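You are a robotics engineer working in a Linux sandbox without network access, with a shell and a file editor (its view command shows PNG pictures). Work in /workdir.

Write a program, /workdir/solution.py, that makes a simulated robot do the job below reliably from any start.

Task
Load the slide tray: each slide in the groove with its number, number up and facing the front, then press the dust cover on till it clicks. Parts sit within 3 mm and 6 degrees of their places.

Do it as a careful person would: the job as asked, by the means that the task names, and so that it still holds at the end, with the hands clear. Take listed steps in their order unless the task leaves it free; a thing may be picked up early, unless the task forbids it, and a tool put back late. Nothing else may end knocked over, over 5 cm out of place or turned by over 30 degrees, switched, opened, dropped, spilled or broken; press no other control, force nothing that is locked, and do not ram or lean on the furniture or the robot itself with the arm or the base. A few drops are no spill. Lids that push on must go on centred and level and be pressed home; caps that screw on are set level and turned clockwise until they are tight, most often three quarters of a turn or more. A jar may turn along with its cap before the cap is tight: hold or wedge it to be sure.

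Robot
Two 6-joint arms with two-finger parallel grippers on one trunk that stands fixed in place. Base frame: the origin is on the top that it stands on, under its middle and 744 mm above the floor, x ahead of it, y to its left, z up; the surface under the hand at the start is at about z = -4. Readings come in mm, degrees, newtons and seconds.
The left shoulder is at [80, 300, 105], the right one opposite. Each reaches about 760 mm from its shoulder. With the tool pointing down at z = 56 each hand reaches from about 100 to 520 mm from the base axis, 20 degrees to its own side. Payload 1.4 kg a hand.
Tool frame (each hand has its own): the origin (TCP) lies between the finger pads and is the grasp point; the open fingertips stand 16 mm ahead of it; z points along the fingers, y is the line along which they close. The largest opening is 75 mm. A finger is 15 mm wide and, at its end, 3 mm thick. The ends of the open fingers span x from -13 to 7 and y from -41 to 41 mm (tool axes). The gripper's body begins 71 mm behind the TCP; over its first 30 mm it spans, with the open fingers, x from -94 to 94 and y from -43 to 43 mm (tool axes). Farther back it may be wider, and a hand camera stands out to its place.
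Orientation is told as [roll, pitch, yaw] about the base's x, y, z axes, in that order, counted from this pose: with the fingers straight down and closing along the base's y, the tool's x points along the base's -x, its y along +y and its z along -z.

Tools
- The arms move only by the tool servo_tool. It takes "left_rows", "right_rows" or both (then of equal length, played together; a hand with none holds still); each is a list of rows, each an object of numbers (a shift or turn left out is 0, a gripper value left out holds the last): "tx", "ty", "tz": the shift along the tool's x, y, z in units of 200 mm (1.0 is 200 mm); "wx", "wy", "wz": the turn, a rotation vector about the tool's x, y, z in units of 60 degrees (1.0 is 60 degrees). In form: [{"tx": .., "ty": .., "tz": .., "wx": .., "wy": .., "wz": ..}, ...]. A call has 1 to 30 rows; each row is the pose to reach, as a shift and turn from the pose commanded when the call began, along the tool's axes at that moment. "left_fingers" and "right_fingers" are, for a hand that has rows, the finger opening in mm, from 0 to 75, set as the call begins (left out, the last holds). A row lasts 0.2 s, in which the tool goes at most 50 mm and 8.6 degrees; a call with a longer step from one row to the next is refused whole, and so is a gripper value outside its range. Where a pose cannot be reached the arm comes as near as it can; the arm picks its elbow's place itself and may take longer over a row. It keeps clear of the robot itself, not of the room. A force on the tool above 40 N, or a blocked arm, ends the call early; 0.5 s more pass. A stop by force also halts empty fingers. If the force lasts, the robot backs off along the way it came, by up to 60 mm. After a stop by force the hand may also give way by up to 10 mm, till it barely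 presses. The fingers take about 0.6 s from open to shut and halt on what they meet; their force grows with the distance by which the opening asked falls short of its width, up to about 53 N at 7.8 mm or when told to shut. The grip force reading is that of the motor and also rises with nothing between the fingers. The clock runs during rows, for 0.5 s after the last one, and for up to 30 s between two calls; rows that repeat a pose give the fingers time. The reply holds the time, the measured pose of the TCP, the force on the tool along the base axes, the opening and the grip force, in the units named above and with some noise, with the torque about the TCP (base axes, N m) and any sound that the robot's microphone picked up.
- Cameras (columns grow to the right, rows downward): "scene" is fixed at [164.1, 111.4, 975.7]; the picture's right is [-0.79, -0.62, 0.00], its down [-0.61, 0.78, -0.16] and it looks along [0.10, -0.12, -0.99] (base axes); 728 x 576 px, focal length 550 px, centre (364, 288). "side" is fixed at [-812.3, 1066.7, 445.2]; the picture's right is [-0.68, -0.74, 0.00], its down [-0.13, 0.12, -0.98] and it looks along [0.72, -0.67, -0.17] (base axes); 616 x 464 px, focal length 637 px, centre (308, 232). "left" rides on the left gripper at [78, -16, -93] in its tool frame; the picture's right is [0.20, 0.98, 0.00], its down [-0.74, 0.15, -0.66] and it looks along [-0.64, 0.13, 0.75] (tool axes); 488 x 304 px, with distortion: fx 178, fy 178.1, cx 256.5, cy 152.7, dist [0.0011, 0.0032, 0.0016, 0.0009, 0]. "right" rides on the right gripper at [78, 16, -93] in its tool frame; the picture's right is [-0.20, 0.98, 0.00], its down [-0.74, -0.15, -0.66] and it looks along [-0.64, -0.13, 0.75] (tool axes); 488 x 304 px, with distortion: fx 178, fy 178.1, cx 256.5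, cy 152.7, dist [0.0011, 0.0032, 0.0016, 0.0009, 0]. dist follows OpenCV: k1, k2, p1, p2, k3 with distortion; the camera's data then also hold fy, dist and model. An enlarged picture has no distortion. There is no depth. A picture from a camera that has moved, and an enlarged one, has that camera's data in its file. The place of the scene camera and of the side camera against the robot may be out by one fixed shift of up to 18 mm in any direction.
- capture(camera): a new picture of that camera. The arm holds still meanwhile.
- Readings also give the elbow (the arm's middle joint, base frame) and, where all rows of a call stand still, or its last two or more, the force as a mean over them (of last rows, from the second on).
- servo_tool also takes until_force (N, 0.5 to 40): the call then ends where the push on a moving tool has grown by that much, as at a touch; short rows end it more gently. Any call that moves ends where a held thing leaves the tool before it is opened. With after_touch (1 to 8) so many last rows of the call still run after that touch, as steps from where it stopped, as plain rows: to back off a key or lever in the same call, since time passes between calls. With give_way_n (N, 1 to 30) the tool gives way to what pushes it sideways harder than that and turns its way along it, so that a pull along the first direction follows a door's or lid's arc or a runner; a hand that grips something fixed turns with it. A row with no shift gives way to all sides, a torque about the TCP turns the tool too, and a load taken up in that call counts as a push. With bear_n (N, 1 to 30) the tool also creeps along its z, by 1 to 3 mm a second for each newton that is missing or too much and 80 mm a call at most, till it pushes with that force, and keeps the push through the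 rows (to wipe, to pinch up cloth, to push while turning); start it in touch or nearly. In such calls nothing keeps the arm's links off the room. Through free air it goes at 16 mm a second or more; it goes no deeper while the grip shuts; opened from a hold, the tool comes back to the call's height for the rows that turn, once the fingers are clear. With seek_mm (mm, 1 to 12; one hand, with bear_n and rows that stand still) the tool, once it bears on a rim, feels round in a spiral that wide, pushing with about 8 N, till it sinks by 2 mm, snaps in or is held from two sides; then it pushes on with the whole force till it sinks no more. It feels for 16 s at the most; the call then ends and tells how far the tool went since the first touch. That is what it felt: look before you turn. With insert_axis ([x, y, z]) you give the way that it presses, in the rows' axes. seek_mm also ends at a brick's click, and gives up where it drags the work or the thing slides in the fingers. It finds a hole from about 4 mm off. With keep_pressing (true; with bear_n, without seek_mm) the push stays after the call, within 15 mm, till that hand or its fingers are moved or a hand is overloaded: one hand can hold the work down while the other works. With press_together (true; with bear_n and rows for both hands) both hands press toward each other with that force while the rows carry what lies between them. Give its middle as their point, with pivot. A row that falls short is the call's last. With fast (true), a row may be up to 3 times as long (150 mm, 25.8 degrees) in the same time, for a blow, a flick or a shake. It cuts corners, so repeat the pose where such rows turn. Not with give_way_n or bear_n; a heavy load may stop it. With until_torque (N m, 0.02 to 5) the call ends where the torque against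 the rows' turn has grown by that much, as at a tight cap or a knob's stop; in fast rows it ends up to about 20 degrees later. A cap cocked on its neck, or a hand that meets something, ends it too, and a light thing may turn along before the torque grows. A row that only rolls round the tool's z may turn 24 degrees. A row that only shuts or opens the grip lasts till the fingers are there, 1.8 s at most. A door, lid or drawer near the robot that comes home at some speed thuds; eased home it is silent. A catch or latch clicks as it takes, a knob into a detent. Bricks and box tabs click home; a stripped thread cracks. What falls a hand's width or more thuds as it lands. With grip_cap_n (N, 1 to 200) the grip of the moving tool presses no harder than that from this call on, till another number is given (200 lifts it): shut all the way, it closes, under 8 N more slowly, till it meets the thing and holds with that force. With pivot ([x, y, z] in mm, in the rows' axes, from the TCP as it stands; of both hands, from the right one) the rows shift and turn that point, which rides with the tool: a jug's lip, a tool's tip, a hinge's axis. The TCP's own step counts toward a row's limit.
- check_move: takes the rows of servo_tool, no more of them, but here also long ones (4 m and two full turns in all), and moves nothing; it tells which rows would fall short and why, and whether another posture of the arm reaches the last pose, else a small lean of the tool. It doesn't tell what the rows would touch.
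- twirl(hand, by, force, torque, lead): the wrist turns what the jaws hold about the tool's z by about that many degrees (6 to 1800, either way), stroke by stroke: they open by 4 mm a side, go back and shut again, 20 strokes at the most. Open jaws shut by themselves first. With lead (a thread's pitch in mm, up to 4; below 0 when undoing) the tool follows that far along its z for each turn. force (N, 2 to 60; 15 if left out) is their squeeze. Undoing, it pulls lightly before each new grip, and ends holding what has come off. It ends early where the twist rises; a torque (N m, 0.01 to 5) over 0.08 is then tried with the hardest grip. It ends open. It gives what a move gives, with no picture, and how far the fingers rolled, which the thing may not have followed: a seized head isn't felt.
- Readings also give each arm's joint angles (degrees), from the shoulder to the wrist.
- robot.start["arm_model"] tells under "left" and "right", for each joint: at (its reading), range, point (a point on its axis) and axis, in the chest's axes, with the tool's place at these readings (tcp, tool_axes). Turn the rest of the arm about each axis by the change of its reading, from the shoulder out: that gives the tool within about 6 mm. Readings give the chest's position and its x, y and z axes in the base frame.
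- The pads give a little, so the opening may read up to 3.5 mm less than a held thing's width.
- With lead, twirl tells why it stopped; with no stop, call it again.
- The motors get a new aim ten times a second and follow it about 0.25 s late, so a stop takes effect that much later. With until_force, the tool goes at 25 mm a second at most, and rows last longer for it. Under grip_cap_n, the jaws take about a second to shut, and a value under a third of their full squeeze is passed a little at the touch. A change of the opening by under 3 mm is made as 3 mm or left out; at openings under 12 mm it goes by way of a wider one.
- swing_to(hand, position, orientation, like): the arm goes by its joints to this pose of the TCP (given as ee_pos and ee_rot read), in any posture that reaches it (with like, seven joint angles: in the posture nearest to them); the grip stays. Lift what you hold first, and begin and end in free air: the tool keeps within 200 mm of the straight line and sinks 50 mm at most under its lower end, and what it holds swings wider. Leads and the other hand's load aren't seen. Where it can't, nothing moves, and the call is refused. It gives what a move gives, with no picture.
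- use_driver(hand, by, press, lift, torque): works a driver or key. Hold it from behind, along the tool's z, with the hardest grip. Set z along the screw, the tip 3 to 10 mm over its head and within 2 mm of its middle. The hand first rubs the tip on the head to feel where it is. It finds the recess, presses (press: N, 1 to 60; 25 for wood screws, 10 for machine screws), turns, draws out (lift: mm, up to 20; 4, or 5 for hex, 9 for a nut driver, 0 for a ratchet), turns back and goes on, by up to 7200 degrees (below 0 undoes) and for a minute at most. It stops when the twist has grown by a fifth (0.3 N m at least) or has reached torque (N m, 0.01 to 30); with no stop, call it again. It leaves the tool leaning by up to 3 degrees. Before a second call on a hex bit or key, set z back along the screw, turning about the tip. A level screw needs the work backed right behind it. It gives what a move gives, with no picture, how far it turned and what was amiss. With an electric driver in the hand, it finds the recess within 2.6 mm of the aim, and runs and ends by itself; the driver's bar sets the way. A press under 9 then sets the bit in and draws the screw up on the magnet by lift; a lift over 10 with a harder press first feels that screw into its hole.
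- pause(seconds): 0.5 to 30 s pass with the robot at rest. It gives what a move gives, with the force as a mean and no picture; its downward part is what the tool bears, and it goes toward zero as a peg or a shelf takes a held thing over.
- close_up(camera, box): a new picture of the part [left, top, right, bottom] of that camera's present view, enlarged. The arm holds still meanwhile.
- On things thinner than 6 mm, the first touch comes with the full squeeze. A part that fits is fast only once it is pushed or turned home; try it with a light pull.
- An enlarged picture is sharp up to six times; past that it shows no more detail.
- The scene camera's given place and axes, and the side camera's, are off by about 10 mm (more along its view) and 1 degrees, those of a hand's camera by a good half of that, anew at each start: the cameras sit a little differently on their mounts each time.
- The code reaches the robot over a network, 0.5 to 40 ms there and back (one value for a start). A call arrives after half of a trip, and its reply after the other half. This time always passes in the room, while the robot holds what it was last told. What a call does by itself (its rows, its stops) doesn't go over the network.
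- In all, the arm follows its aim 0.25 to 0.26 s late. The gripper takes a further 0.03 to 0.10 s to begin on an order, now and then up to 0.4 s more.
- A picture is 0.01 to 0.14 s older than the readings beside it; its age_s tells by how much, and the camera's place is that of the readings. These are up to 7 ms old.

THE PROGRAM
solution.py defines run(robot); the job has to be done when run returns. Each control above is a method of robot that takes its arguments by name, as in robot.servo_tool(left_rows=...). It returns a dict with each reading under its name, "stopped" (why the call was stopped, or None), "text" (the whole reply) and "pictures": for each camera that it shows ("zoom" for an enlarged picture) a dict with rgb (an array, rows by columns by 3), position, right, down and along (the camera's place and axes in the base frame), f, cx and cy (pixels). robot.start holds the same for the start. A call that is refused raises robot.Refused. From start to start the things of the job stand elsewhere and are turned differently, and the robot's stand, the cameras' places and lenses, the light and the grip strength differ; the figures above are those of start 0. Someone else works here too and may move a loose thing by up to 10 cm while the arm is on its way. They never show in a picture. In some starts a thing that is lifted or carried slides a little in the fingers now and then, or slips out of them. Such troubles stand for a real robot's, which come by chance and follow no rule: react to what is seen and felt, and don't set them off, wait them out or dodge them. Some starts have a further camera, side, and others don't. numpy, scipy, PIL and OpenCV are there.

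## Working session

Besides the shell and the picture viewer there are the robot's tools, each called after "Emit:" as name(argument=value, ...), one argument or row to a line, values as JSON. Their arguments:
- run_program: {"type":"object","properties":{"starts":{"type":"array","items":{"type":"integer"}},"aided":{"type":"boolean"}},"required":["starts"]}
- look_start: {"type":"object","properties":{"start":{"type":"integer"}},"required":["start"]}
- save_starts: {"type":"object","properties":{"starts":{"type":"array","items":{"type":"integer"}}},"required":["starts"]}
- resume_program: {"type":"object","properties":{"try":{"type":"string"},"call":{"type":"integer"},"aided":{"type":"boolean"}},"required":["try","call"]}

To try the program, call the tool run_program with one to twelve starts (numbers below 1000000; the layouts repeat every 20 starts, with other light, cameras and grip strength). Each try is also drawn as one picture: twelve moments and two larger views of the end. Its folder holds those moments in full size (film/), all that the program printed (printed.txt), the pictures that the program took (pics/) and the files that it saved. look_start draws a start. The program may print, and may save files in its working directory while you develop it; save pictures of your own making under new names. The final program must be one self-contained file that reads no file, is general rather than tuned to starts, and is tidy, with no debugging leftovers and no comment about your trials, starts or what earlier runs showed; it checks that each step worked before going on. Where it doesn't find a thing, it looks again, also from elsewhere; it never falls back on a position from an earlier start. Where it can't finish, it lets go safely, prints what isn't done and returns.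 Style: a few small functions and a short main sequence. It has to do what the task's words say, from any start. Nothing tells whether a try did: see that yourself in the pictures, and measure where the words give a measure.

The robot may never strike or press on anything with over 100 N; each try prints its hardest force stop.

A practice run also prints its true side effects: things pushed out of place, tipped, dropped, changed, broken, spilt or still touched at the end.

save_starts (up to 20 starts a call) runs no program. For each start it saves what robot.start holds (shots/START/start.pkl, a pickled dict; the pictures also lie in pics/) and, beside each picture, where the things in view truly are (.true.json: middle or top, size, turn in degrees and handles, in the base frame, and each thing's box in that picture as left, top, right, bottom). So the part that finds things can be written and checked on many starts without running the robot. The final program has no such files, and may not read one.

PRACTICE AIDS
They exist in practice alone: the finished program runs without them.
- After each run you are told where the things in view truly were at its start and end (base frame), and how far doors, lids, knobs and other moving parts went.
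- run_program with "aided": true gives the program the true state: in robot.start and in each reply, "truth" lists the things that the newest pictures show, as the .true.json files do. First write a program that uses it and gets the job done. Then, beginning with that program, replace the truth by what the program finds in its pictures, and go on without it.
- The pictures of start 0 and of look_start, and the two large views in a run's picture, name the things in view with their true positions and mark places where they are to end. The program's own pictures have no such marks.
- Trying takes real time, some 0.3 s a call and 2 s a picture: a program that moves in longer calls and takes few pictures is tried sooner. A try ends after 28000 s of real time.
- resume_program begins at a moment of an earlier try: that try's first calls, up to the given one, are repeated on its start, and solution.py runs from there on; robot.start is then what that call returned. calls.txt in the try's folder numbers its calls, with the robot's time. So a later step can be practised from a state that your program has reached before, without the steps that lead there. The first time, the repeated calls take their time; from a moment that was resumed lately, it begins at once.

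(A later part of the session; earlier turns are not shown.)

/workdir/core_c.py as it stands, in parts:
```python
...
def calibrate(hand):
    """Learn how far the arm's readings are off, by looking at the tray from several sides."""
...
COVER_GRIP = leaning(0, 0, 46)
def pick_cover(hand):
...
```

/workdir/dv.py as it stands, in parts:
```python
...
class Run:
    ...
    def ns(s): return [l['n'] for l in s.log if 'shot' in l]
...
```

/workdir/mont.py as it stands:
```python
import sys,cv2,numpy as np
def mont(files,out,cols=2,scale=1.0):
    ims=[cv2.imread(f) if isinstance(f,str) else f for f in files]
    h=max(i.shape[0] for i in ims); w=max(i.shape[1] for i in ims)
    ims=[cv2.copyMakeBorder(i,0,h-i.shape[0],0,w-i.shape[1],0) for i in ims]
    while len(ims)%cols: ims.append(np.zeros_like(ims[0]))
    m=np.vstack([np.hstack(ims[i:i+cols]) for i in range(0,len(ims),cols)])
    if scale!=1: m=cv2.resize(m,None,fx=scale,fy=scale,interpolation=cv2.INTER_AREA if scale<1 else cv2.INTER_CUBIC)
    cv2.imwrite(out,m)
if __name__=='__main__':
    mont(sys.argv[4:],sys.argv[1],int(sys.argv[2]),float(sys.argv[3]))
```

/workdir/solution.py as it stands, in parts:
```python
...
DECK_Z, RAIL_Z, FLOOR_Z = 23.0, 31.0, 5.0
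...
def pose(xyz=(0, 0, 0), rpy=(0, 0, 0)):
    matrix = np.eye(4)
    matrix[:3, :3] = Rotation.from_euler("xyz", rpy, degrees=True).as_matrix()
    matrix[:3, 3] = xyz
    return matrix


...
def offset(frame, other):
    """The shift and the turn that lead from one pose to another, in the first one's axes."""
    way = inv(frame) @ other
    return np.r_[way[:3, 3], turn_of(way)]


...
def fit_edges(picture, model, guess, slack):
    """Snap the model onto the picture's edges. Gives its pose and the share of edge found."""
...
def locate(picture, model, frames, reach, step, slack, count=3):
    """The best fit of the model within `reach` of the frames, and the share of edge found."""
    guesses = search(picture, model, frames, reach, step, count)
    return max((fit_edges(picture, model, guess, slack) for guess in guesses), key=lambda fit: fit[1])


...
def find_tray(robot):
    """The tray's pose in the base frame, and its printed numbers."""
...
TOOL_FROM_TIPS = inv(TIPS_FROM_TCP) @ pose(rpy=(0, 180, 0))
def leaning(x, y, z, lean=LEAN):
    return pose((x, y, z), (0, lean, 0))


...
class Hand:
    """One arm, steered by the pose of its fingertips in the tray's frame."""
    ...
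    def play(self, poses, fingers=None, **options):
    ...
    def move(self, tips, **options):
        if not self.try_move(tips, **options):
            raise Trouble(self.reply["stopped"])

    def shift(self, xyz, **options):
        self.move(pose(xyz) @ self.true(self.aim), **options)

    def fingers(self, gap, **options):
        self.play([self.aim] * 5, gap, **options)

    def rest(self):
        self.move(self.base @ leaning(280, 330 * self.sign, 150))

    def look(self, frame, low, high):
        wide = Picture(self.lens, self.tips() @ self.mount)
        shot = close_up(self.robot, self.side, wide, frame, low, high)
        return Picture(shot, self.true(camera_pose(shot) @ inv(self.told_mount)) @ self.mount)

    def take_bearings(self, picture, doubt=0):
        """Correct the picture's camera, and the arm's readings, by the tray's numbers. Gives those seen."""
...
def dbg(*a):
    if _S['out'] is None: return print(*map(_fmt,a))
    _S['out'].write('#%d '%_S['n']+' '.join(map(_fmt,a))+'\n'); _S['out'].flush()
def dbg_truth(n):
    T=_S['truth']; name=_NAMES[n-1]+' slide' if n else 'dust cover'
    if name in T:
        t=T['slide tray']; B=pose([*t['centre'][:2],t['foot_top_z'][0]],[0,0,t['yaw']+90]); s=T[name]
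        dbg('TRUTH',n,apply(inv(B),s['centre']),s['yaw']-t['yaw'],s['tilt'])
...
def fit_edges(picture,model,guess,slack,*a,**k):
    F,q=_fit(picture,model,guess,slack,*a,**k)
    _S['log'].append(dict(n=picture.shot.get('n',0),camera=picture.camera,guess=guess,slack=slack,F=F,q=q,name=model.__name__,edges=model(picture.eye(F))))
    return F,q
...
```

```bash
cd /workdir && cat core_c.py && cat tail.py && cat mk.sh && cat dv.py && cat show.py
```

```text
# ---------------------------------------------------------------- steps

def find_fingers(hand):
    """Find where the fingers lie from the hand's camera."""
    for x, y in ((-90, 40), (-90, 100), (-40, 140), (-120, 160)):
        hand.move(leaning(x, y * hand.sign, 135), fingers=75)
        picture = hand.look(hand.tips(), (-18, -62, -15), (18, 62, 25))
        tips = picture.camera @ inv(hand.mount)
        found, share = locate(picture, lambda eye: finger_edges(hand.gap()), [tips], (20, 20, 20), 2, (10, 10, 10, .3, .1, .3))
        dbg('fingers', inv(tips) @ found, share)
        if share > 0.8:
            hand.mount = inv(found) @ picture.camera
            return
    raise Trouble(f"the {hand.side} fingers don't show")


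def calibrate(hand):
    """Learn how far the arm's readings are off, by looking at the tray from several sides."""
    find_fingers(hand)
    level, sightings = hand.base, []
    for back, z, lean, yaw in ((100, 135, -28, 0), (-40, 100, -30, 0), (90, 85, -45, 0), (60, 135, -30, 30),
                               (30, 135, -30, 90), (180, 110, -30, 60)):
        doubt = 0 if sightings else 75
        hand.move(pose(rpy=(0, 0, -yaw * hand.sign)) @ leaning(-back, 0, z, lean), settle=4)
        picture = hand.look(np.eye(4), (-110 - doubt, -65 - doubt, DECK_Z), (110 + doubt, 65 + doubt, DECK_Z))
        with suppress(Trouble):
            seen = hand.take_bearings(picture, doubt)
            sightings.append((hand.angles(picture.camera @ inv(hand.mount)), picture.camera, seen))
    if len(sightings) < 3:
        raise Trouble(f"the tray doesn't show in the {hand.side} camera")
    hand.learn_errors(level, sightings)


def survey(hand, x):
    """The standing slides on this hand's side, by number."""
    middle = pose((20, 220 * hand.sign, 0))
    hand.move(middle @ leaning(x, 0, 170, -25))
    picture = hand.look(middle, (-90, -130, 10), (110, 130, 50))
    found = {}
    for guess in search(picture, standing_edges, [middle], (130, 150, 0), 2, 20):
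        if any(norm(guess[:2, 3] - other[:2, 3]) < 45 for other in found.values()):
            continue
        guess, share = fit_edges(picture, standing_edges, guess, (5, 5, 5, 1, 1, 2))
        if share < 0.7:
            continue
        near = hand.look(guess, (-10, -35, 10), (10, 35, 55))
        slide, share2 = fit_edges(near, standing_edges, guess, (5, 5, 5, 1, 1, 2))
        number, likeness = read_number(near, slide, hand.labels)
        dbg('cand', slide, share, share2)
        if likeness > 0.91:
            found[number] = slide
    return found


GRIP = leaning(-1, 0, 32)


def pick_slide(hand, number, slide):
    hand.move(slide @ leaning(-10, 0, 110), fingers=68)
    hand.move(slide @ leaning(-5, 0, 65), settle=4)
    picture = hand.look(slide, (-12, -40, 10), (12, 40, 58))
    slide, share = locate(picture, standing_edges, [slide], (14, 14, 10), 2, (5, 5, 5, 1, 1, 1))
    dbg('pick', number, slide, share)
    if share < 0.6 or read_number(picture, slide, hand.labels)[0] != number:
        raise Trouble(f"slide {number} is not where it was")
    for _ in range(3):
        hand.move(slide @ GRIP, step=8, settle=3)
        picture = hand.look(slide, (-8, -36, 10), (8, 36, 56))
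        slide, share = locate(picture, standing_edges, [slide], (6, 6, 6), 2, (5, 5, 5, 1, 1, 1))
        miss = offset(slide, hand.tips() @ inv(GRIP))
        dbg('at', slide, share, 'miss', miss)
        if share < 0.6:
            raise Trouble(f"slide {number} has moved")
        if (abs(miss[:3]) < (1.8, 2.5, 2)).all():
            break
    hand.fingers(0, grip_cap_n=25)
    hand.shift((0, 0, 20), step=6)
    hand.shift((0, 0, 60))
    if abs(hand.gap() - 49) > 3:
        raise Trouble(f"slide {number} is not in the fingers")


def sight_held(hand, held):
    """The held slide's pose in the tray's frame and from the fingertips."""
    picture = hand.look(hand.tips() @ held, (-25, -55, -12), (0, 55, 54))
    hand.take_bearings(picture)
    tips = picture.camera @ inv(hand.mount)
    slide, share = locate(picture, slide_edges, [tips @ held], (10, 2, 18), 2, (3, 1, 3, 1, 3, 1))
    dbg('held', slide, share, 'grip', inv(slide) @ tips)
    return slide, inv(tips) @ slide


def seat_slide(hand, number):
    at = lambda z: pose((GROOVES[number], 0, z))
    held = inv(GRIP)
    hand.move(at(80) @ GRIP)
    hand.move(pose((-3, 0, 0)) @ at(62) @ GRIP, settle=3)
    slide, held = sight_held(hand, held)
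    for _ in range(5):
        hand.move(at(RAIL_Z + 7) @ inv(held), step=10, settle=4)
        slide, held = sight_held(hand, held)
        miss = inv(at(RAIL_Z + 7)) @ slide
        if (abs(miss[:3, 3]) < (1.2, 0.7, 3)).all() and norm(turn_of(miss)) < 2:
            break
    hand.move(at(20) @ inv(held), step=4)
    hand.move(at(FLOOR_Z - 1) @ inv(held), step=4)
    slide, held = sight_held(hand, held)
    hand.fingers(62)
    hand.shift((-5, 0, 70))


COVER_GRIP = leaning(0, 0, 46)


def pick_cover(hand):
    middle = pose((60, 220 * hand.sign, 0))
    hand.move(middle @ leaning(-40, 0, 170, -25), fingers=75)
    picture = hand.look(middle, (-80, -170, 0), (110, 170, 56))
    cover, share = locate(picture, cover_edges, [middle], (130, 130, 0), 4, (5, 5, 5, 1, 1, 5))
    dbg('cover', cover, share)
    for lift in (35, 0, 0):
        hand.move(pose((0, 0, lift)) @ cover @ COVER_GRIP, step=20, settle=4)
        picture = hand.look(cover, (-40, -105, -5), (40, 105, 60))
        cover, share = locate(picture, cover_edges, [cover], (10, 10, 10), 2, (5, 5, 5, 1, 1, 2))
        miss = offset(cover, hand.tips() @ inv(COVER_GRIP))
        dbg('cover', cover, share, miss)
        if (abs(miss[:3]) < (1.5, 2, 1.5)).all():
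            break
    hand.fingers(0, grip_cap_n=200)
    hand.shift((0, 0, 95), step=15)


def sight_cover(hand, held):
    picture = hand.look(hand.tips() @ held, (-60, -105, -15), (40, 105, 60))
    with suppress(Trouble):
        hand.take_bearings(picture)
    tips = picture.camera @ inv(hand.mount)
    cover, share = locate(picture, cover_edges, [tips @ held], (10, 2, 10), 2, (3, 2, 3, 2, 3, 2))
    dbg('held', cover, share, 'grip', inv(cover) @ tips); dbg_truth(0)
    return cover, inv(tips) @ cover


def seat_cover(hand):
    at = lambda z: pose((0, 0, z), (0, 0, -90 * hand.sign))
    held = inv(COVER_GRIP)
    hand.move(pose((0, 150 * hand.sign, 0)) @ at(90) @ COVER_GRIP)
    hand.move(at(85) @ COVER_GRIP, settle=4)
    for z, tries in ((64, 2), (RAIL_Z + 6, 5)):
        for _ in range(tries):
            hand.move(at(z) @ inv(held), step=8, settle=3)
            cover, held = sight_cover(hand, held)
            if (abs(offset(at(z), cover)) < (1, 0.6, 3, 1, 3, 0.6)).all():
                break
    hand.move(at(DECK_Z) @ inv(held), step=3)
    sight_cover(hand, held)
    for _ in range(8):
        hand.shift((0, 0, -3), step=3)
        if "click" in hand.reply["text"]:
            break
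    sight_cover(hand, held)
    hand.fingers(75)
    hand.shift((0, 0, 70))


def run(robot):
    tray, labels = find_tray(robot)
    hands = [Hand(robot, side, tray, labels) for side in ("left", "right")]
    slides = {}
    for hand in hands:
        calibrate(hand)
        for x in (-30, -90):
            slides.update(survey(hand, x))
        hand.rest()
    for number in sorted(slides, reverse=True):
        slide = slides[number]
        hand = hands[int(slide[1, 3] < 0)]
        try:
            pick_slide(hand, number, slide)
            seat_slide(hand, number)
        except Trouble as trouble:
            dbg('TROUBLE', number, trouble)
            robot.capture(camera=hand.side)
            hand.fingers(68)
            hand.shift((0, 0, 70))
            robot.capture(camera=hand.side)
            hand.rest()
            robot.capture(camera="scene")
        hand.rest()
        dbg_truth(number)
    try:
        pick_cover(hands[1])
        seat_cover(hands[1])
    except Trouble as trouble:
        dbg('TROUBLE', 0, trouble)
    hands[1].rest()


# ======== development only
import pickle as _pk
_NAMES='red yellow blue white green orange purple grey pink teal brown'.split()
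_S=dict(log=[],n=0,truth={},out=None)
def _fmt(a):
    if isinstance(a,np.ndarray):
        if a.shape==(4,4): a=np.r_[a[:3,3],turn_of(a)]
        return '['+' '.join('%.1f'%v for v in a.ravel())+']'
    if isinstance(a,(float,np.floating)): return '%.2f'%a
    return str(a)
def dbg(*a):
    if _S['out'] is None: return print(*map(_fmt,a))
    _S['out'].write('#%d '%_S['n']+' '.join(map(_fmt,a))+'\n'); _S['out'].flush()
def dbg_truth(n):
    T=_S['truth']; name=_NAMES[n-1]+' slide' if n else 'dust cover'
    if name in T:
        t=T['slide tray']; B=pose([*t['centre'][:2],t['foot_top_z'][0]],[0,0,t['yaw']+90]); s=T[name]
        dbg('TRUTH',n,apply(inv(B),s['centre']),s['yaw']-t['yaw'],s['tilt'])
class _Spy:
    def __init__(s,r): s.r=r; s.start=r.start; s.Refused=r.Refused; s.note(r.start)
    def note(s,r):
        t=r.get('truth') or []
        new={x['name']:x for x in (t['things'] if isinstance(t,dict) else t)}
        _S['truth'].update(new)
    def __getattr__(s,name):
        def call(**k):
            r=getattr(s.r,name)(**k); _S['n']+=1; s.note(r)
            for p in r['pictures'].values():
                p['n']=_S['n']; _S['np']=_S.get('np',0)+1; _S['log'].append(dict(n=_S['n'],k=_S['np'],shot={a:b for a,b in p.items() if a!='rgb'},truth=dict(_S['truth'])))
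            for h in('left','right'):
                if h+'_rows' in k:
                    ex={a:b for a,b in r.items() if a not in s.start and 'allow a turn' not in a and 'mean force' not in a and a!='truth'}
                    dbg('    mv',h[0],r['time'],r[h+'_ee_pos'],r[h+'_ee_rot'],'F',r[h+'_wrist_force'],'g',r[h+'_finger_gap'],r[h+'_finger_force'])
                    if r['stopped'] or ex: dbg('NOTE',r['stopped'],ex)
            return r
        return call
_fit=fit_edges
def fit_edges(picture,model,guess,slack,*a,**k):
    F,q=_fit(picture,model,guess,slack,*a,**k)
    _S['log'].append(dict(n=picture.shot.get('n',0),camera=picture.camera,guess=guess,slack=slack,F=F,q=q,name=model.__name__,edges=model(picture.eye(F))))
    return F,q
_run=run
def run(robot):
    _S['out']=open('dbg.txt','w')
    robot.start.setdefault('arm_model',_ARM)
    try: _run(_Spy(robot))
    finally: _pk.dump(_S['log'],open('fits.pkl','wb'))

_P=Picture.__init__
def _init(s,shot,camera):
    _P(s,shot,camera); _S['log'].append(dict(n=shot.get('n',0),cam0=camera))
Picture.__init__=_init
_ARM={'left': {'at': [0.41, 25.21, 0.0, 75.72, 79.95, 89.86, 0.43], 'range': [[-148.0, 173.0], [-88.0, 118.0], [0.0, 0.0], [2.0, 175.0], [-88.0, 88.0], [2.0, 178.0], [-118.0, 118.0]], 'point': [[60.0, 300.0, -40.9], [80.0, 299.8, 0.0], [80.0, 299.8, 0.0], [192.4, 299.0, 238.9], [444.4, 297.2, 251.4], [482.7, 296.9, 176.8], [442.7, 297.1, 142.1]], 'axis': [[0.0, 0.0, -1.0], [0.0072, 1.0, 0.0], [0.0, 0.0, 0.0], [0.0072, 1.0, 0.0], [0.0072, 1.0, 0.0], [0.9999, -0.0072, -0.0154], [0.0154, 0.0024, 0.9999]], 'slides': [False, False, False, False, False, False, False], 'tcp': [396.7, 296.8, 11.8], 'tool_axes': [[-0.9999, -0.0002, 0.0154], [-0.0003, 1.0, -0.0024], [-0.0154, -0.0024, -0.9999]]}, 'right': {'at': [0.4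, 25.85, 0.0, 73.76, 81.79, 89.7, 0.37], 'range': [[-148.0, 173.0], [-88.0, 118.0], [0.0, 0.0], [2.0, 175.0], [-88.0, 88.0], [2.0, 178.0], [-118.0, 118.0]], 'point': [[60.0, -300.0, -40.9], [80.0, -299.8, 0.0], [80.0, -299.8, 0.0], [195.1, -299.0, 237.6], [446.7, -297.3, 255.8], [484.4, -297.0, 180.9], [444.0, -297.1, 146.6]], 'axis': [[0.0, 0.0, 1.0], [-0.007, 1.0, 0.0], [0.0, 0.0, 0.0], [-0.007, 1.0, 0.0], [-0.007, 1.0, 0.0], [-0.9997, -0.007, 0.0246], [-0.0246, 0.0051, -0.9997]], 'slides': [False, False, False, False, False, False, False], 'tcp': [396.8, -296.5, 16.7], 'tool_axes': [[-0.9997, -0.0006, 0.0246], [-0.0005, 1.0, 0.0051], [-0.0246, 0.0051, -0.9997]]}}
cd /workdir; cat core_a.py core_b.py core_c.py "$@" tail.py > solution.py; python3 -c "import solution"
import pickle,json,time,sys,os,glob,numpy as np,cv2
from mont import mont
np.set_printoptions(suppress=True,precision=1,linewidth=200)
def six(T):
    from scipy.spatial.transform import Rotation
    return np.r_[T[:3,3],Rotation.from_matrix(T[:3,:3]).as_euler('xyz',degrees=True)]
def draw(pic,items,k=2,label=''):
    im=cv2.resize(np.ascontiguousarray(pic.shot['rgb'][...,::-1]),None,fx=k,fy=k,interpolation=cv2.INTER_CUBIC)
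    for model,F in items:
        e=model(pic.eye(F)); P,U,N=pic.trace(F,e,7)
        for u in U: cv2.circle(im,(int(((u.real+.5)*k-.5)*16),int(((u.imag+.5)*k-.5)*16)),16,(255,0,255),-1,cv2.LINE_AA,4)
    cv2.putText(im,str(label),(2,14),0,.5,(0,0,255))
    return im
def truth(s):
    T={}
    for f in glob.glob(f'shots/{s}/pics/*.true.json'): T.update({t['name']:t for t in json.load(open(f))['things']})
    return T

class Run:
    def __init__(s,d):
        s.d=d=sorted(glob.glob('runs/'+d))[-1]; s.log=pickle.load(open(d+'/fits.pkl','rb'))
        n=sum('shot' in l for l in s.log)
        s.files=sorted(glob.glob(d+'/pics/*.png'),key=lambda f:int(os.path.basename(f).split('_')[0]))[-n:]
    def shot(s,n):
        l=[l for l in s.log if l['n']==n and 'shot' in l][0]
        return dict(l['shot'],rgb=cv2.imread(s.files[l['k']-1])[...,::-1].copy())
    def fits(s,n): return [l for l in s.log if l['n']==n and 'F' in l]
    def cam(s,n):
        f=s.fits(n)
        return f[-1]['camera'] if f else [l for l in s.log if l['n']==n and 'cam0' in l][0]['cam0']
    def ns(s): return [l['n'] for l in s.log if 'shot' in l]
    def truth(s,n): return [l for l in s.log if l['n']==n and 'shot' in l][0]['truth']
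from dv import *
from core_a import *
# show.py cols scale run:n,n,n ...   (n with trailing r: raw)
ims=[];k=float(sys.argv[2])
for a in sys.argv[3:]:
    d,ns=a.split(':'); R=Run(d)
    for n in (ns.split(',') if ns else map(str,R.ns())):
        raw=n.endswith('r'); n=int(n.rstrip('r')); f=[] if raw else sorted(R.fits(n),key=lambda l:-l['q'])[:1]
        im=draw(Picture(R.shot(n),R.cam(n) if f else np.eye(4)),[((lambda e,l=l:l['edges']),l['F']) for l in f],k,f'{d}:{n}')
        ims.append(cv2.resize(im,None,fx=488*k/im.shape[1],fy=488*k/im.shape[1],interpolation=cv2.INTER_AREA))
mont(ims,'v/a.png',int(sys.argv[1]))
```

```bash
cd /workdir && ls runs && tail -50 runs/010_start9/dbg.txt && cat k9.py && cat shots/0/pics/*scene.true.json | python3 -c "
import json,sys
d=json.load(sys.stdin)
for t in d['things']:
    if 'slide' not in t['name'] or 'tray' in t['name'] or 'red' in t['name']: print(t)
print({k:v for k,v in d.items() if k!='things'})"
```

```text
002_start2
003_start2
004_start2
005_start2
006_start2
006_start5
006_start9
007_start2
008_start2
009_start13
009_start5
009_start9
010_start0
010_start4
010_start9
#203     mv r 313.70 [426.9, -231.2, 63.8] [3.1, -31.7, -8.8] F [0.3, -0.4, 0.9] g 49.20 55.50
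#204     mv r 315.90 [424.0, -231.8, 151.7] [2.6, -30.5, -8.6] F [-0.8, 0.6, -1.6] g 49.20 55.60
#205     mv r 319.20 [332.0, -170.0, 151.2] [0.1, -31.4, 81.6] F [-0.1, -0.3, -1.6] g 49.20 56.00
#206     mv r 323.30 [343.8, -18.4, 146.8] [1.3, -31.6, 81.4] F [-0.5, 0.8, -1.1] g 49.20 55.60
#207     mv r 327.10 [345.8, -15.4, 129.8] [0.6, -32.4, 82.5] F [-0.3, 0.8, -1.3] g 49.20 55.80
#208 bearings [-0.0 1.9 2.0 0.1 0.0 -0.4] 9
#208 held [-5.8 -3.5 69.0 5.1 -2.6 89.8] 0.52 grip [6.5 -3.3 42.2 -1.4 -24.8 0.6]
#208 TRUTH 0 [0.0 -0.0 92.0] 180.00 0
#209     mv r 330.90 [350.3, -7.1, 124.1] [-1.0, -28.4, 83.0] F [-0.2, 0.1, -1.1] g 49.20 55.70
#210 bearings [-0.3 -0.4 -0.2 -0.0 -0.0 -0.1] 8
#210 held [5.2 5.1 63.0 3.0 -4.9 89.8] 0.58 grip [5.4 0.9 42.4 -0.0 -20.6 0.0]
#210 TRUTH 0 [4.5 5.4 86.0] 180.00 4
#211     mv r 335.00 [348.2, -5.4, 99.6] [-0.1, -23.9, 82.6] F [0.4, 0.4, -0.5] g 49.20 55.70
#212 bearings [-0.4 -0.9 -0.1 0.1 -0.0 -0.1] 11
#212 held [4.6 -0.6 38.1 -2.3 3.2 91.2] 0.56 grip [4.2 3.0 43.7 -1.0 -24.6 -1.2]
#212 TRUTH 0 [2.6 4.2 63.0] 180.00 8
#213     mv r 338.60 [342.5, -8.6, 97.9] [-0.5, -26.8, 81.7] F [0.4, 0.7, -1.3] g 49.20 56.00
#214 bearings [1.0 1.0 -0.2 0.0 0.0 0.2] 11
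#214 held [-1.0 -2.4 34.1 -4.2 5.3 92.0] 0.60 grip [2.0 4.1 45.4 -2.0 -30.0 -2.8]
#214 TRUTH 0 [-3.3 2.7 60.0] 179.00 6
#215     mv r 342.20 [341.4, -14.3, 100.6] [-0.8, -32.3, 80.0] F [-0.5, -0.5, -0.9] g 49.20 56.30
#216 bearings [-0.8 0.1 0.0 -0.1 -0.0 0.0] 11
#216 held [-3.5 -0.1 34.1 -1.8 1.0 88.4] 0.66 grip [-1.7 0.6 47.4 -1.2 -31.3 -1.4]
#216 TRUTH 0 [-2.9 -1.3 63.0] 177.00 1
#217     mv r 345.80 [346.9, -16.3, 102.7] [0.1, -34.1, 80.9] F [-0.5, 0.0, -0.7] g 49.20 56.00
#218 bearings [-0.3 -0.4 0.1 0.2 -0.0 -0.0] 11
#218 held [-3.3 5.1 34.4 0.5 -2.5 86.7] 0.57 grip [-4.6 -5.5 49.5 1.3 -29.4 1.3]
#218 TRUTH 0 [2.2 -1.8 65.0] 178.00 2
#219     mv r 349.40 [353.1, -18.7, 106.3] [1.2, -32.5, 83.4] F [-0.7, -0.1, -1.1] g 49.20 55.60
#220 bearings [0.6 0.2 0.1 -0.2 0.0 -0.0] 11
#220 held [0.4 2.3 38.8 0.5 -1.2 89.3] 0.54 grip [-4.4 -5.9 49.4 1.6 -28.9 1.7]
#220 TRUTH 0 [6.2 -2.5 69.0] 181.00 1
#221     mv r 351.50 [354.0, -17.9, 95.5] [1.3, -32.3, 84.1] F [0.0, -0.6, 1.6] g 49.20 56.10
#222 bearings [0.2 -0.1 0.1 -0.1 0.0 -0.2] 11
#222 held [2.4 0.3 30.9 -0.4 -2.9 87.8] 0.60 grip [-1.0 -6.3 46.5 3.9 -28.1 3.2]
#222 TRUTH 0 [7.1 -1.4 58.0] 182.00 1
#223     mv r 352.90 [354.2, -18.1, 95.3] [1.3, -32.3, 84.1] F [-0.5, -0.3, 3.4] g 49.20 55.60
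#224     mv r 354.00 [353.6, -17.2, 95.0] [1.3, -32.4, 84.2] F [0.9, -1.0, 6.3] g 49.20 55.90
#225     mv r 355.20 [353.7, -17.7, 94.6] [0.8, -32.8, 84.4] F [0.1, -1.4, 2.7] g 49.20 56.10
#226     mv r 356.30 [353.6, -17.7, 94.6] [0.8, -32.9, 84.4] F [0.6, -0.5, 4.9] g 49.20 56.00
#227     mv r 357.50 [353.8, -17.8, 94.1] [0.9, -33.0, 84.3] F [0.0, -0.6, 8.4] g 49.20 56.00
#228     mv r 358.60 [353.6, -17.4, 93.7] [1.3, -33.4, 84.1] F [1.7, -0.8, 7.6] g 49.20 56.00
#229     mv r 359.80 [353.5, -17.1, 93.6] [1.2, -33.8, 84.1] F [1.8, -3.0, 12.5] g 49.20 55.80
#230     mv r 360.90 [353.5, -17.0, 93.4] [1.2, -34.0, 84.1] F [1.6, -2.4, 11.1] g 49.20 56.80
#231 bearings [-0.6 -1.3 2.0 0.0 0.0 -0.2] 11
#231 held [2.0 6.2 30.4 6.5 -7.1 89.8] 0.49 grip [-1.8 -6.3 47.0 1.6 -22.7 1.1]
#231 TRUTH 0 [8.2 -2.3 58.0] 182.00 2
#232     mv r 363.30 [354.1, -18.1, 94.7] [1.3, -34.1, 83.9] F [-0.1, -0.4, 0.6] g 74.90 0.10
#233     mv r 364.60 [354.6, -19.6, 137.3] [1.3, -32.3, 84.1] F [0.6, -1.0, -0.7] g 74.90 0.10
#234     mv r 367.90 [287.6, -325.3, 169.6] [2.5, -33.5, -2.5] F [0.3, -0.6, -0.9] g 74.90 0.10
from k6 import *
ims=[]
for d in ('010_start0','010_start4','010_start9'):
    R=Run(d); ns=[n for n in R.ns() if R.fits(n) and R.fits(n)[0]['name']=='cover_edges']; rel=None
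    for n in ns:
        b=max(R.fits(n),key=lambda l:l['q']); p=Picture(R.shot(n),b['camera']); T=R.truth(n); t=T['slide tray']; c=T['dust cover']
        B=pose([*t['centre'][:2],t['foot_top_z'][0]],[0,0,t['yaw']+90]); tr=np.r_[apply(inv(B),c['centre']),c['yaw']-t['yaw']-90,c['tilt']]
        if b['F'][2,3]<15:
            F,q=locate(p,cover_edges,[pose((100,-210,0))],(10,10,10),2,(5,5,5,1,1,2)); rel=inv(p.camera)@F
        else:
            g=p.camera@rel
            F,q=locate(p,cover_edges,[g],(4,1,10),2,(1,1,2,.1,.2,.1))
        print(n,six(F),round(q,2),offset(p.camera@rel,F),'mid',apply(F,(0,0,28)),'true',tr)
        if n in ns[2:5]: ims.append(draw(p,[(cover_edges,F)],1.4,n))
mont(ims,'v/a.png',3)
{'name': 'red slide', 'centre': [425.0, 223.0, 29.0], 'size': [50.0, 3.0, 50.0], 'yaw': -88.0, 'tilt': 0, 'foot_top_z': [4.0, 54.0], 'box': [193, 321, 219, 347]}
{'name': 'dust cover', 'centre': [432.0, -197.0, 32.0], 'size': [65.0, 193.0, 56.0], 'yaw': 2.0, 'tilt': 0, 'foot_top_z': [4.0, 60.0], 'box': [311, 99, 401, 205]}
{'name': 'slide tray', 'centre': [324.0, 8.0, 19.0], 'size': [96.0, 204.0, 31.0], 'yaw': -88.0, 'tilt': 0, 'foot_top_z': [4.0, 35.0], 'box': [269, 221, 395, 332]}
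{'name': 'slide tray board', 'centre': [324.0, 8.0, 7.0], 'size': [860.0, 290.0, 22.0], 'yaw': -88.0, 'tilt': 0, 'foot_top_z': [-4.0, 18.0], 'box': [151, 74, 530, 496]}
{'name': 'slide tray leaflet', 'centre': [590.0, 18.0, 128.0], 'size': [420.0, 193.0, 265.0], 'yaw': -89.0, 'tilt': 0, 'foot_top_z': [-4.0, 261.0], 'box': [33, 0, 329, 315]}
{'name': 'juice pan', 'centre': [273.0, 342.0, -230.0], 'size': [150.0, 173.0, 22.0], 'yaw': -88.0, 'tilt': 0, 'foot_top_z': [-241.0, -219.0]}
{'time_s': 0.0}
```

```bash
cd /workdir && ls runs/010_start9 runs/010_start9/film && python3 -c "
from dv import *
print(Run('010_start9').ns()[-15:])"
```

```text
runs/010_start9:
calls.txt
dbg.txt
film
film.png
fits.pkl
pics
printed.txt
solution.py

runs/010_start9/film:
00_0s.png
01_16s.png
02_47s.png
03_67s.png
04_92s.png
05_114s.png
06_144s.png
07_174s.png
08_220s.png
09_259s.png
10_327s.png
11_368s.png
[188, 190, 193, 198, 200, 202, 208, 210, 212, 214, 216, 218, 220, 222, 231]
```

```bash
cd /workdir && python3 show.py 3 1.3 '010_start9:198,200,202,208r,216r,222r'
```

```text
(no output)
```

View /workdir/v/a.png

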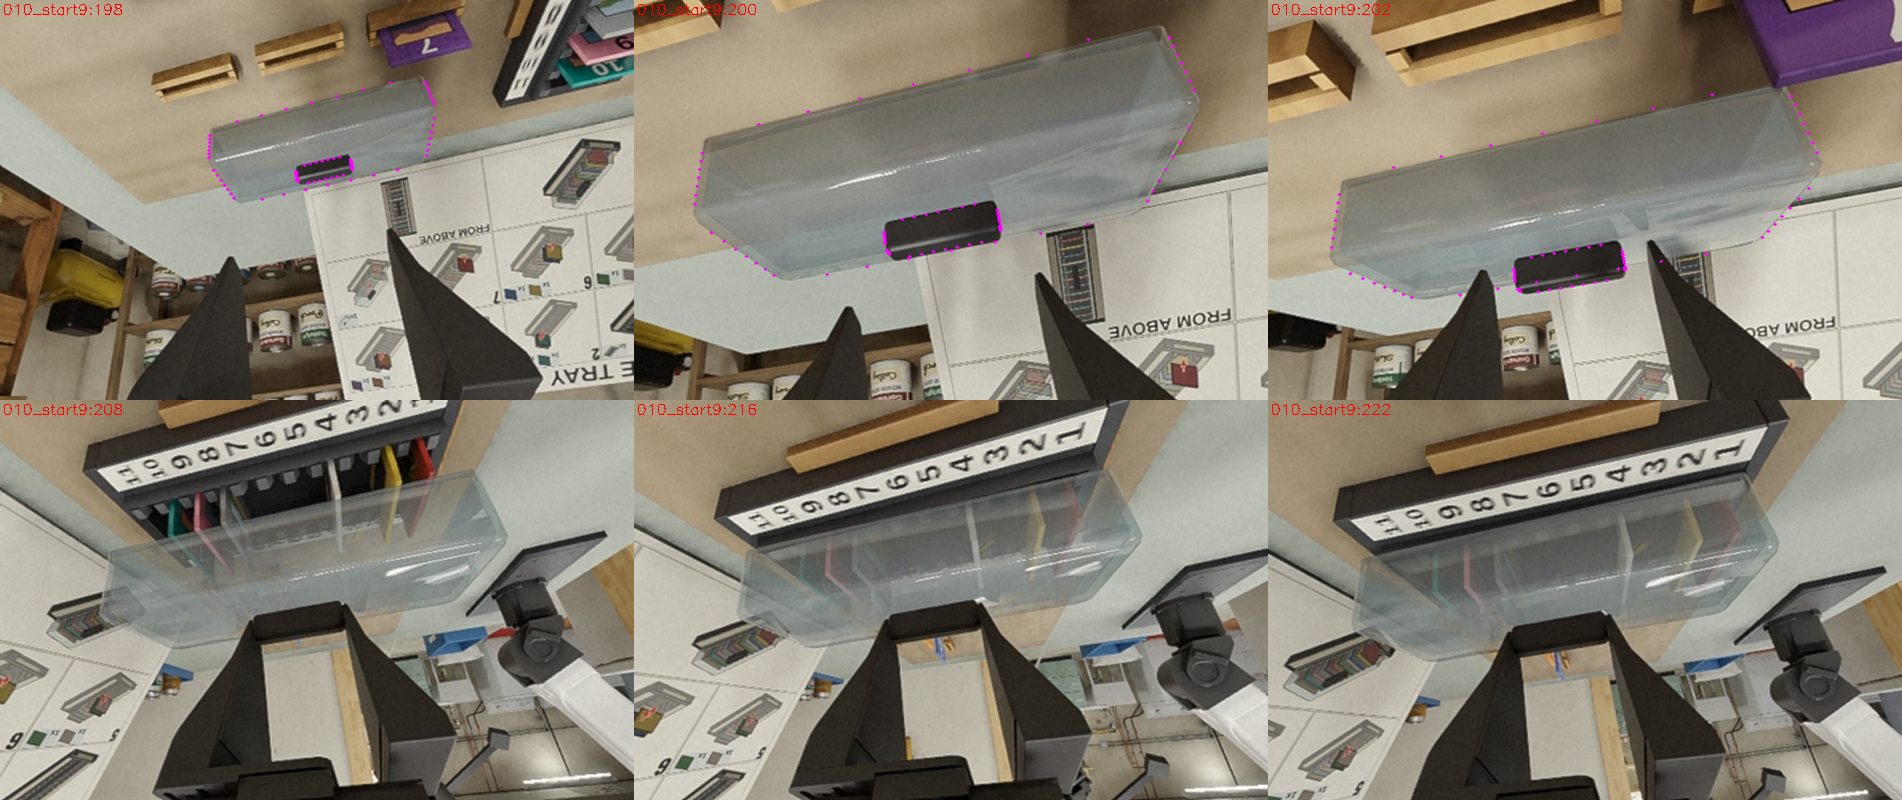

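View /workdir/runs/010_start9/film.png

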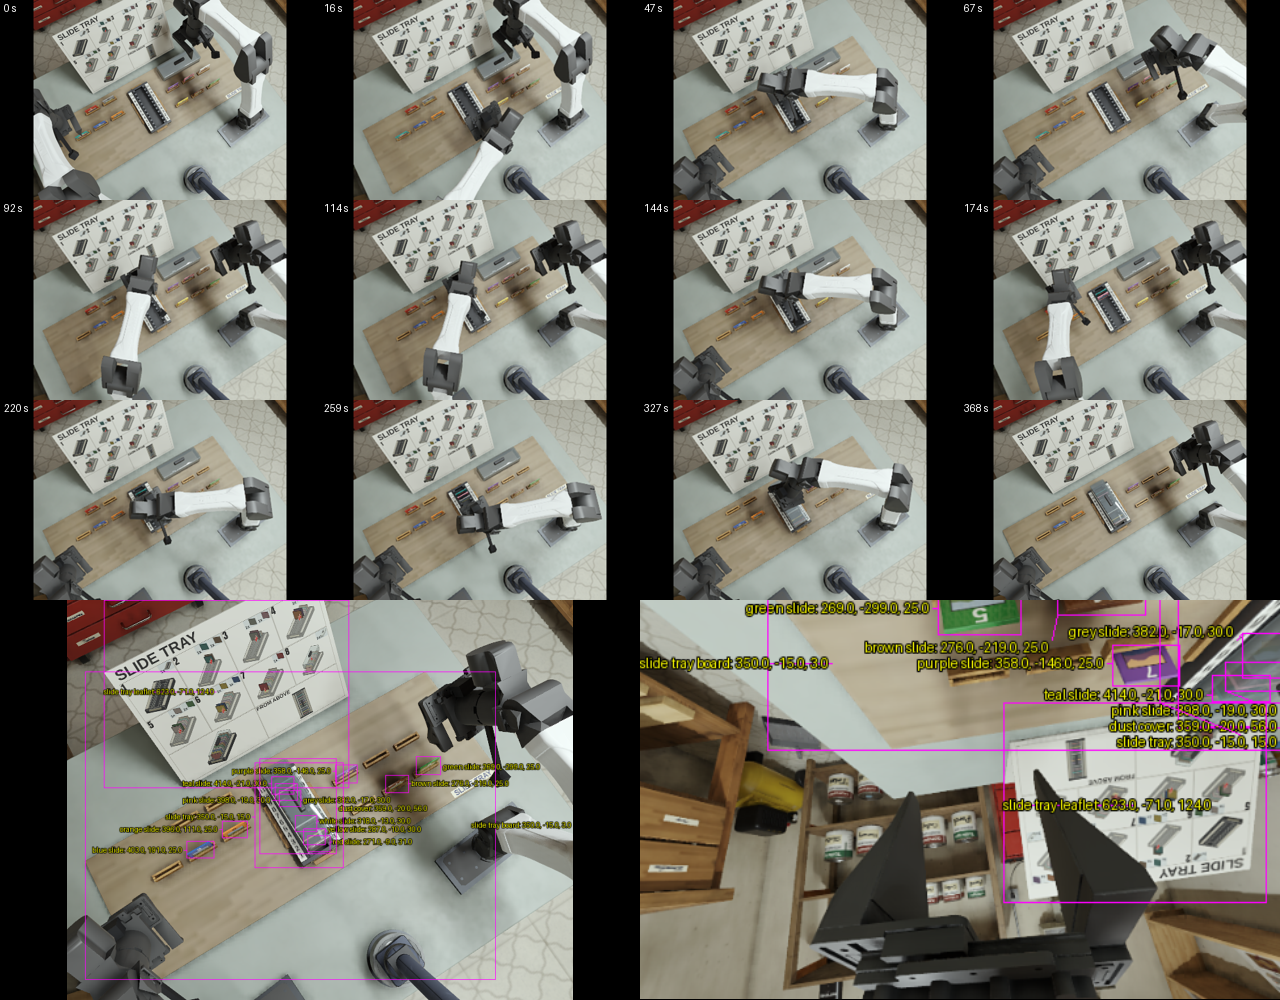

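```bash
cd /workdir && python3 - <<'E'
s=open('core_c.py').read()
s=s.replace("""        guess, share = fit_edges(picture, standing_edges, guess, (5, 5, 5, 1, 1, 2))
        if share < 0.7:""","""        guess, share = fit_edges(picture, standing_edges, guess, (5, 5, 5, 1, 1, 2), 2)
        if share < 0.6:""")
s=s.replace("slide, share2 = fit_edges(near, standing_edges, guess, (5, 5, 5, 1, 1, 2))","slide, share2 = locate(near, standing_edges, [guess], (10, 6, 6), 2, (5, 5, 5, 1, 1, 2))")
s=s.replace("if likeness > 0.91:","if likeness > 0.87 and share2 > 0.6:")
s=s.replace("for x in (-30, -90):","for x in (-30, -110):")
a=s.index("def pick_cover"); b=s.index("def run(")
s=s[:a]+'''def pick_cover(hand):
    middle = pose((60, 220 * hand.sign, 0))
    hand.move(middle @ leaning(-40, 0, 170, -25), fingers=75)
    picture = hand.look(middle, (-80, -170, 0), (110, 170, 56))
    cover, share = locate(picture, cover_edges, [middle], (130, 130, 0), 4, (5, 5, 5, 1, 1, 5))
    dbg('cover', cover, share)
    for lift in (35, 0, 0, 0):
        hand.move(pose((0, 0, lift)) @ cover @ COVER_GRIP, step=20, settle=4)
        picture = hand.look(cover, (-40, -105, -5), (40, 105, 60))
        cover, share = locate(picture, cover_edges, [cover], (10, 10, 10), 2, (5, 5, 5, .5, .5, 2))
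        miss = offset(cover, hand.tips() @ inv(COVER_GRIP))
        dbg('cover', cover, share, miss)
        if (abs(miss) < (1.5, 2, 1.5, 1, 2, 1)).all():
            break
    held = inv(hand.tips()) @ cover
    hand.fingers(0, grip_cap_n=200)
    hand.shift((0, 0, 95), step=15)
    held[1, 3] = 0
    picture = hand.look(hand.tips() @ held, (-40, -105, -5), (40, 105, 60))
    cover, share = locate(picture, cover_edges, [hand.tips() @ held], (4, 4, 10), 2, (1, 2, 2, .3, .3, .5))
    dbg('lifted', share, offset(hand.tips() @ held, cover), inv(cover) @ hand.tips())
    return inv(hand.tips()) @ cover


def sight_cover(hand, held):
    picture = hand.look(hand.tips() @ held, (-60, -105, -15), (40, 105, 60))
    with suppress(Trouble):
        hand.take_bearings(picture)
    tips = picture.camera @ inv(hand.mount)
    cover, share = locate(picture, cover_edges, [tips @ held], (4, 1, 10), 2, (1, 1, 2, .1, .2, .1))
    dbg('held', cover, share, 'grip', inv(cover) @ tips); dbg_truth(0)
    return cover, inv(tips) @ cover


def seat_cover(hand, taken):
    at = lambda z: pose((0, 0, z), (0, 0, -90 * hand.sign))
    held = taken
    hand.move(pose((0, 150 * hand.sign, 0)) @ at(90) @ inv(held))
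    hand.move(at(85) @ inv(held), settle=4)
    for z, tries in ((64, 2), (RAIL_Z + 6, 5)):
        for _ in range(tries):
            hand.move(at(z) @ inv(held), step=8, settle=3)
            cover, held = sight_cover(hand, taken)
            if (abs(offset(at(z), cover)) < (1, 0.6, 3, 1, 3, 0.6)).all():
                break
    hand.move(at(DECK_Z) @ inv(held), step=3)
    sight_cover(hand, taken)
    for force in (5, 10, 15, 20, 25, 30):
        hand.play([hand.aim] * 8, bear_n=force, insert_axis=[0.5, 0, 0.866])
        dbg(hand.reply['text'])
        sight_cover(hand, taken)
        if "click" in hand.reply["text"]:
            break
    hand.fingers(75)
    hand.shift((0, 0, 70))


'''+s[b:]
s=s.replace("""        pick_cover(hands[1])
        seat_cover(hands[1])""","""        seat_cover(hands[1], pick_cover(hands[1]))""")
open('core_c.py','w').write(s)
E
cat > x.py <<'E'

def run(robot):
    tray, labels = find_tray(robot)
    hand = Hand(robot, "right", tray, labels)
    calibrate(hand)
    seat_cover(hand, pick_cover(hand))
    hand.rest()
E
sh mk.sh x.py; python3 -c "
from solution import *
T=leaning(0,0,0)@TOOL_FROM_TIPS
print(inv(T)[:3,:3]@[0,0,-1])"
```

```text
[0.5       0.        0.8660254]
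```

Emit:
run_program(
  starts=[0,4,9],
  aided=true,
)

```text
start 0: the program ran to its end; ended at 93 s after 55 calls; force stops 0; side effects: none; picture: runs/011_start0/film.png
truly, at the start (base frame, mm): red slide middle [425.0, 223.0, 29.0], turned -88.0 degrees; yellow slide middle [274.0, -124.0, 29.0], turned -88.0 degrees; blue slide middle [350.0, 220.0, 29.0], turned -88.0 degrees; white slide middle [356.0, -280.0, 29.0], turned -88.0 degrees; green slide middle [281.0, -284.0, 29.0], turned -88.0 degrees; orange slide middle [353.0, 140.0, 29.0], turned -88.0 degrees; purple slide middle [349.0, -121.0, 29.0], turned -88.0 degrees; grey slide middle [428.0, 143.0, 29.0], turned -88.0 degrees; pink slide middle [352.0, -201.0, 29.0], turned -88.0 degrees; teal slide middle [347.0, 300.0, 29.0], turned -88.0 degrees; brown slide middle [277.0, -204.0, 29.0], turned -88.0 degrees; dust cover middle [432.0, -197.0, 32.0], turned 2.0 degrees; slide tray middle [324.0, 8.0, 19.0], turned -88.0 degrees; slide tray board middle [324.0, 8.0, 7.0], turned -88.0 degrees; slide tray leaflet middle [590.0, 18.0, 128.0], turned -89.0 degrees; juice pan middle [273.0, 342.0, -230.0], turned -88.0 degrees
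truly, at the end (base frame, mm): red slide middle [425.0, 223.0, 29.0], turned -88.0 degrees; yellow slide middle [274.0, -124.0, 29.0], turned -88.0 degrees; blue slide middle [350.0, 220.0, 29.0], turned -88.0 degrees; white slide middle [356.0, -280.0, 29.0], turned -88.0 degrees; green slide middle [281.0, -283.0, 29.0], turned -88.0 degrees; orange slide middle [353.0, 140.0, 29.0], turned -88.0 degrees; purple slide middle [349.0, -121.0, 29.0], turned -88.0 degrees; grey slide middle [428.0, 143.0, 29.0], turned -88.0 degrees; pink slide middle [352.0, -200.0, 29.0], turned -88.0 degrees; teal slide middle [347.0, 300.0, 29.0], turned -88.0 degrees; brown slide middle [277.0, -204.0, 29.0], turned -88.0 degrees; dust cover middle [336.0, 45.0, 51.0], turned 89.0 degrees; slide tray middle [324.0, 8.0, 19.0], turned -87.0 degrees; slide tray board middle [324.0, 9.0, 7.0], turned -88.0 degrees; slide tray leaflet middle [590.0, 18.0, 128.0], turned -89.0 degrees; brass wing nut middle [150.0, -274.0, -230.0], turned -88.0 degrees

start 4: the program ran to its end; ended at 85 s after 51 calls; force stops 0; side effects: none; picture: runs/011_start4/film.png
truly, at the start (base frame, mm): red slide middle [473.0, 167.0, 30.0], turned -93.0 degrees; yellow slide middle [291.0, -164.0, 30.0], turned -93.0 degrees; blue slide middle [398.0, 171.0, 30.0], turned -93.0 degrees; white slide middle [358.0, -328.0, 30.0], turned -93.0 degrees; green slide middle [283.0, -324.0, 30.0], turned -93.0 degrees; orange slide middle [394.0, 91.0, 30.0], turned -93.0 degrees; purple slide middle [366.0, -168.0, 30.0], turned -93.0 degrees; grey slide middle [469.0, 87.0, 30.0], turned -93.0 degrees; pink slide middle [362.0, -248.0, 30.0], turned -93.0 degrees; teal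 slide middle [402.0, 251.0, 30.0], turned -93.0 degrees; brown slide middle [287.0, -244.0, 30.0], turned -93.0 degrees; dust cover middle [442.0, -252.0, 33.0], turned -3.0 degrees; slide tray middle [352.0, -37.0, 21.0], turned -93.0 degrees; slide tray board middle [352.0, -37.0, 8.0], turned -93.0 degrees; slide tray leaflet middle [626.0, -10.0, 130.0], turned -95.0 degrees
truly, at the end (base frame, mm): red slide middle [473.0, 167.0, 30.0], turned -93.0 degrees; yellow slide middle [291.0, -164.0, 30.0], turned -93.0 degrees; blue slide middle [398.0, 171.0, 30.0], turned -93.0 degrees; white slide middle [358.0, -328.0, 30.0], turned -93.0 degrees; green slide middle [283.0, -324.0, 30.0], turned -93.0 degrees; orange slide middle [394.0, 91.0, 30.0], turned -93.0 degrees; purple slide middle [366.0, -168.0, 30.0], turned -93.0 degrees; grey slide middle [469.0, 87.0, 30.0], turned -93.0 degrees; pink slide middle [362.0, -248.0, 30.0], turned -93.0 degrees; teal slide middle [402.0, 251.0, 30.0], turned -93.0 degrees; brown slide middle [287.0, -244.0, 30.0], turned -93.0 degrees; dust cover middle [353.0, -37.0, 56.0], turned 87.0 degrees; slide tray middle [353.0, -37.0, 21.0], turned -93.0 degrees; slide tray board middle [353.0, -37.0, 8.0], turned -93.0 degrees; slide tray leaflet middle [626.0, -10.0, 130.0], turned -95.0 degrees

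start 9: the program ran to its end; ended at 92 s after 55 calls; force stops 0; side effects: none; picture: runs/011_start9/film.png
truly, at the start (base frame, mm): red slide middle [478.0, 185.0, 25.0], turned -95.0 degrees; yellow slide middle [283.0, -140.0, 25.0], turned -95.0 degrees; blue slide middle [403.0, 191.0, 25.0], turned -95.0 degrees; white slide middle [344.0, -306.0, 25.0], turned -95.0 degrees; green slide middle [269.0, -299.0, 25.0], turned -95.0 degrees; orange slide middle [396.0, 111.0, 25.0], turned -95.0 degrees; purple slide middle [358.0, -146.0, 25.0], turned -95.0 degrees; grey slide middle [471.0, 105.0, 25.0], turned -95.0 degrees; pink slide middle [351.0, -226.0, 25.0], turned -95.0 degrees; teal slide middle [410.0, 271.0, 25.0], turned -95.0 degrees; brown slide middle [276.0, -219.0, 25.0], turned -95.0 degrees; dust cover middle [431.0, -233.0, 28.0], turned -5.0 degrees; slide tray middle [350.0, -15.0, 15.0], turned -95.0 degrees; slide tray board middle [350.0, -15.0, 3.0], turned -95.0 degrees; slide tray leaflet middle [623.0, -71.0, 124.0], turned -94.0 degrees
truly, at the end (base frame, mm): red slide middle [478.0, 185.0, 25.0], turned -95.0 degrees; yellow slide middle [283.0, -139.0, 25.0], turned -95.0 degrees; blue slide middle [403.0, 191.0, 25.0], turned -95.0 degrees; white slide middle [344.0, -305.0, 25.0], turned -95.0 degrees; green slide middle [269.0, -299.0, 25.0], turned -95.0 degrees; orange slide middle [396.0, 112.0, 25.0], turned -95.0 degrees; purple slide middle [358.0, -146.0, 25.0], turned -95.0 degrees; grey slide middle [471.0, 105.0, 25.0], turned -95.0 degrees; pink slide middle [351.0, -226.0, 25.0], turned -95.0 degrees; teal slide middle [410.0, 271.0, 25.0], turned -95.0 degrees; brown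 slide middle [276.0, -219.0, 25.0], turned -95.0 degrees; dust cover middle [350.0, -14.0, 50.0], turned 85.0 degrees; slide tray middle [350.0, -14.0, 15.0], turned -95.0 degrees; slide tray board middle [350.0, -15.0, 3.0], turned -95.0 degrees; slide tray leaflet middle [623.0, -71.0, 124.0], turned -94.0 degrees
```

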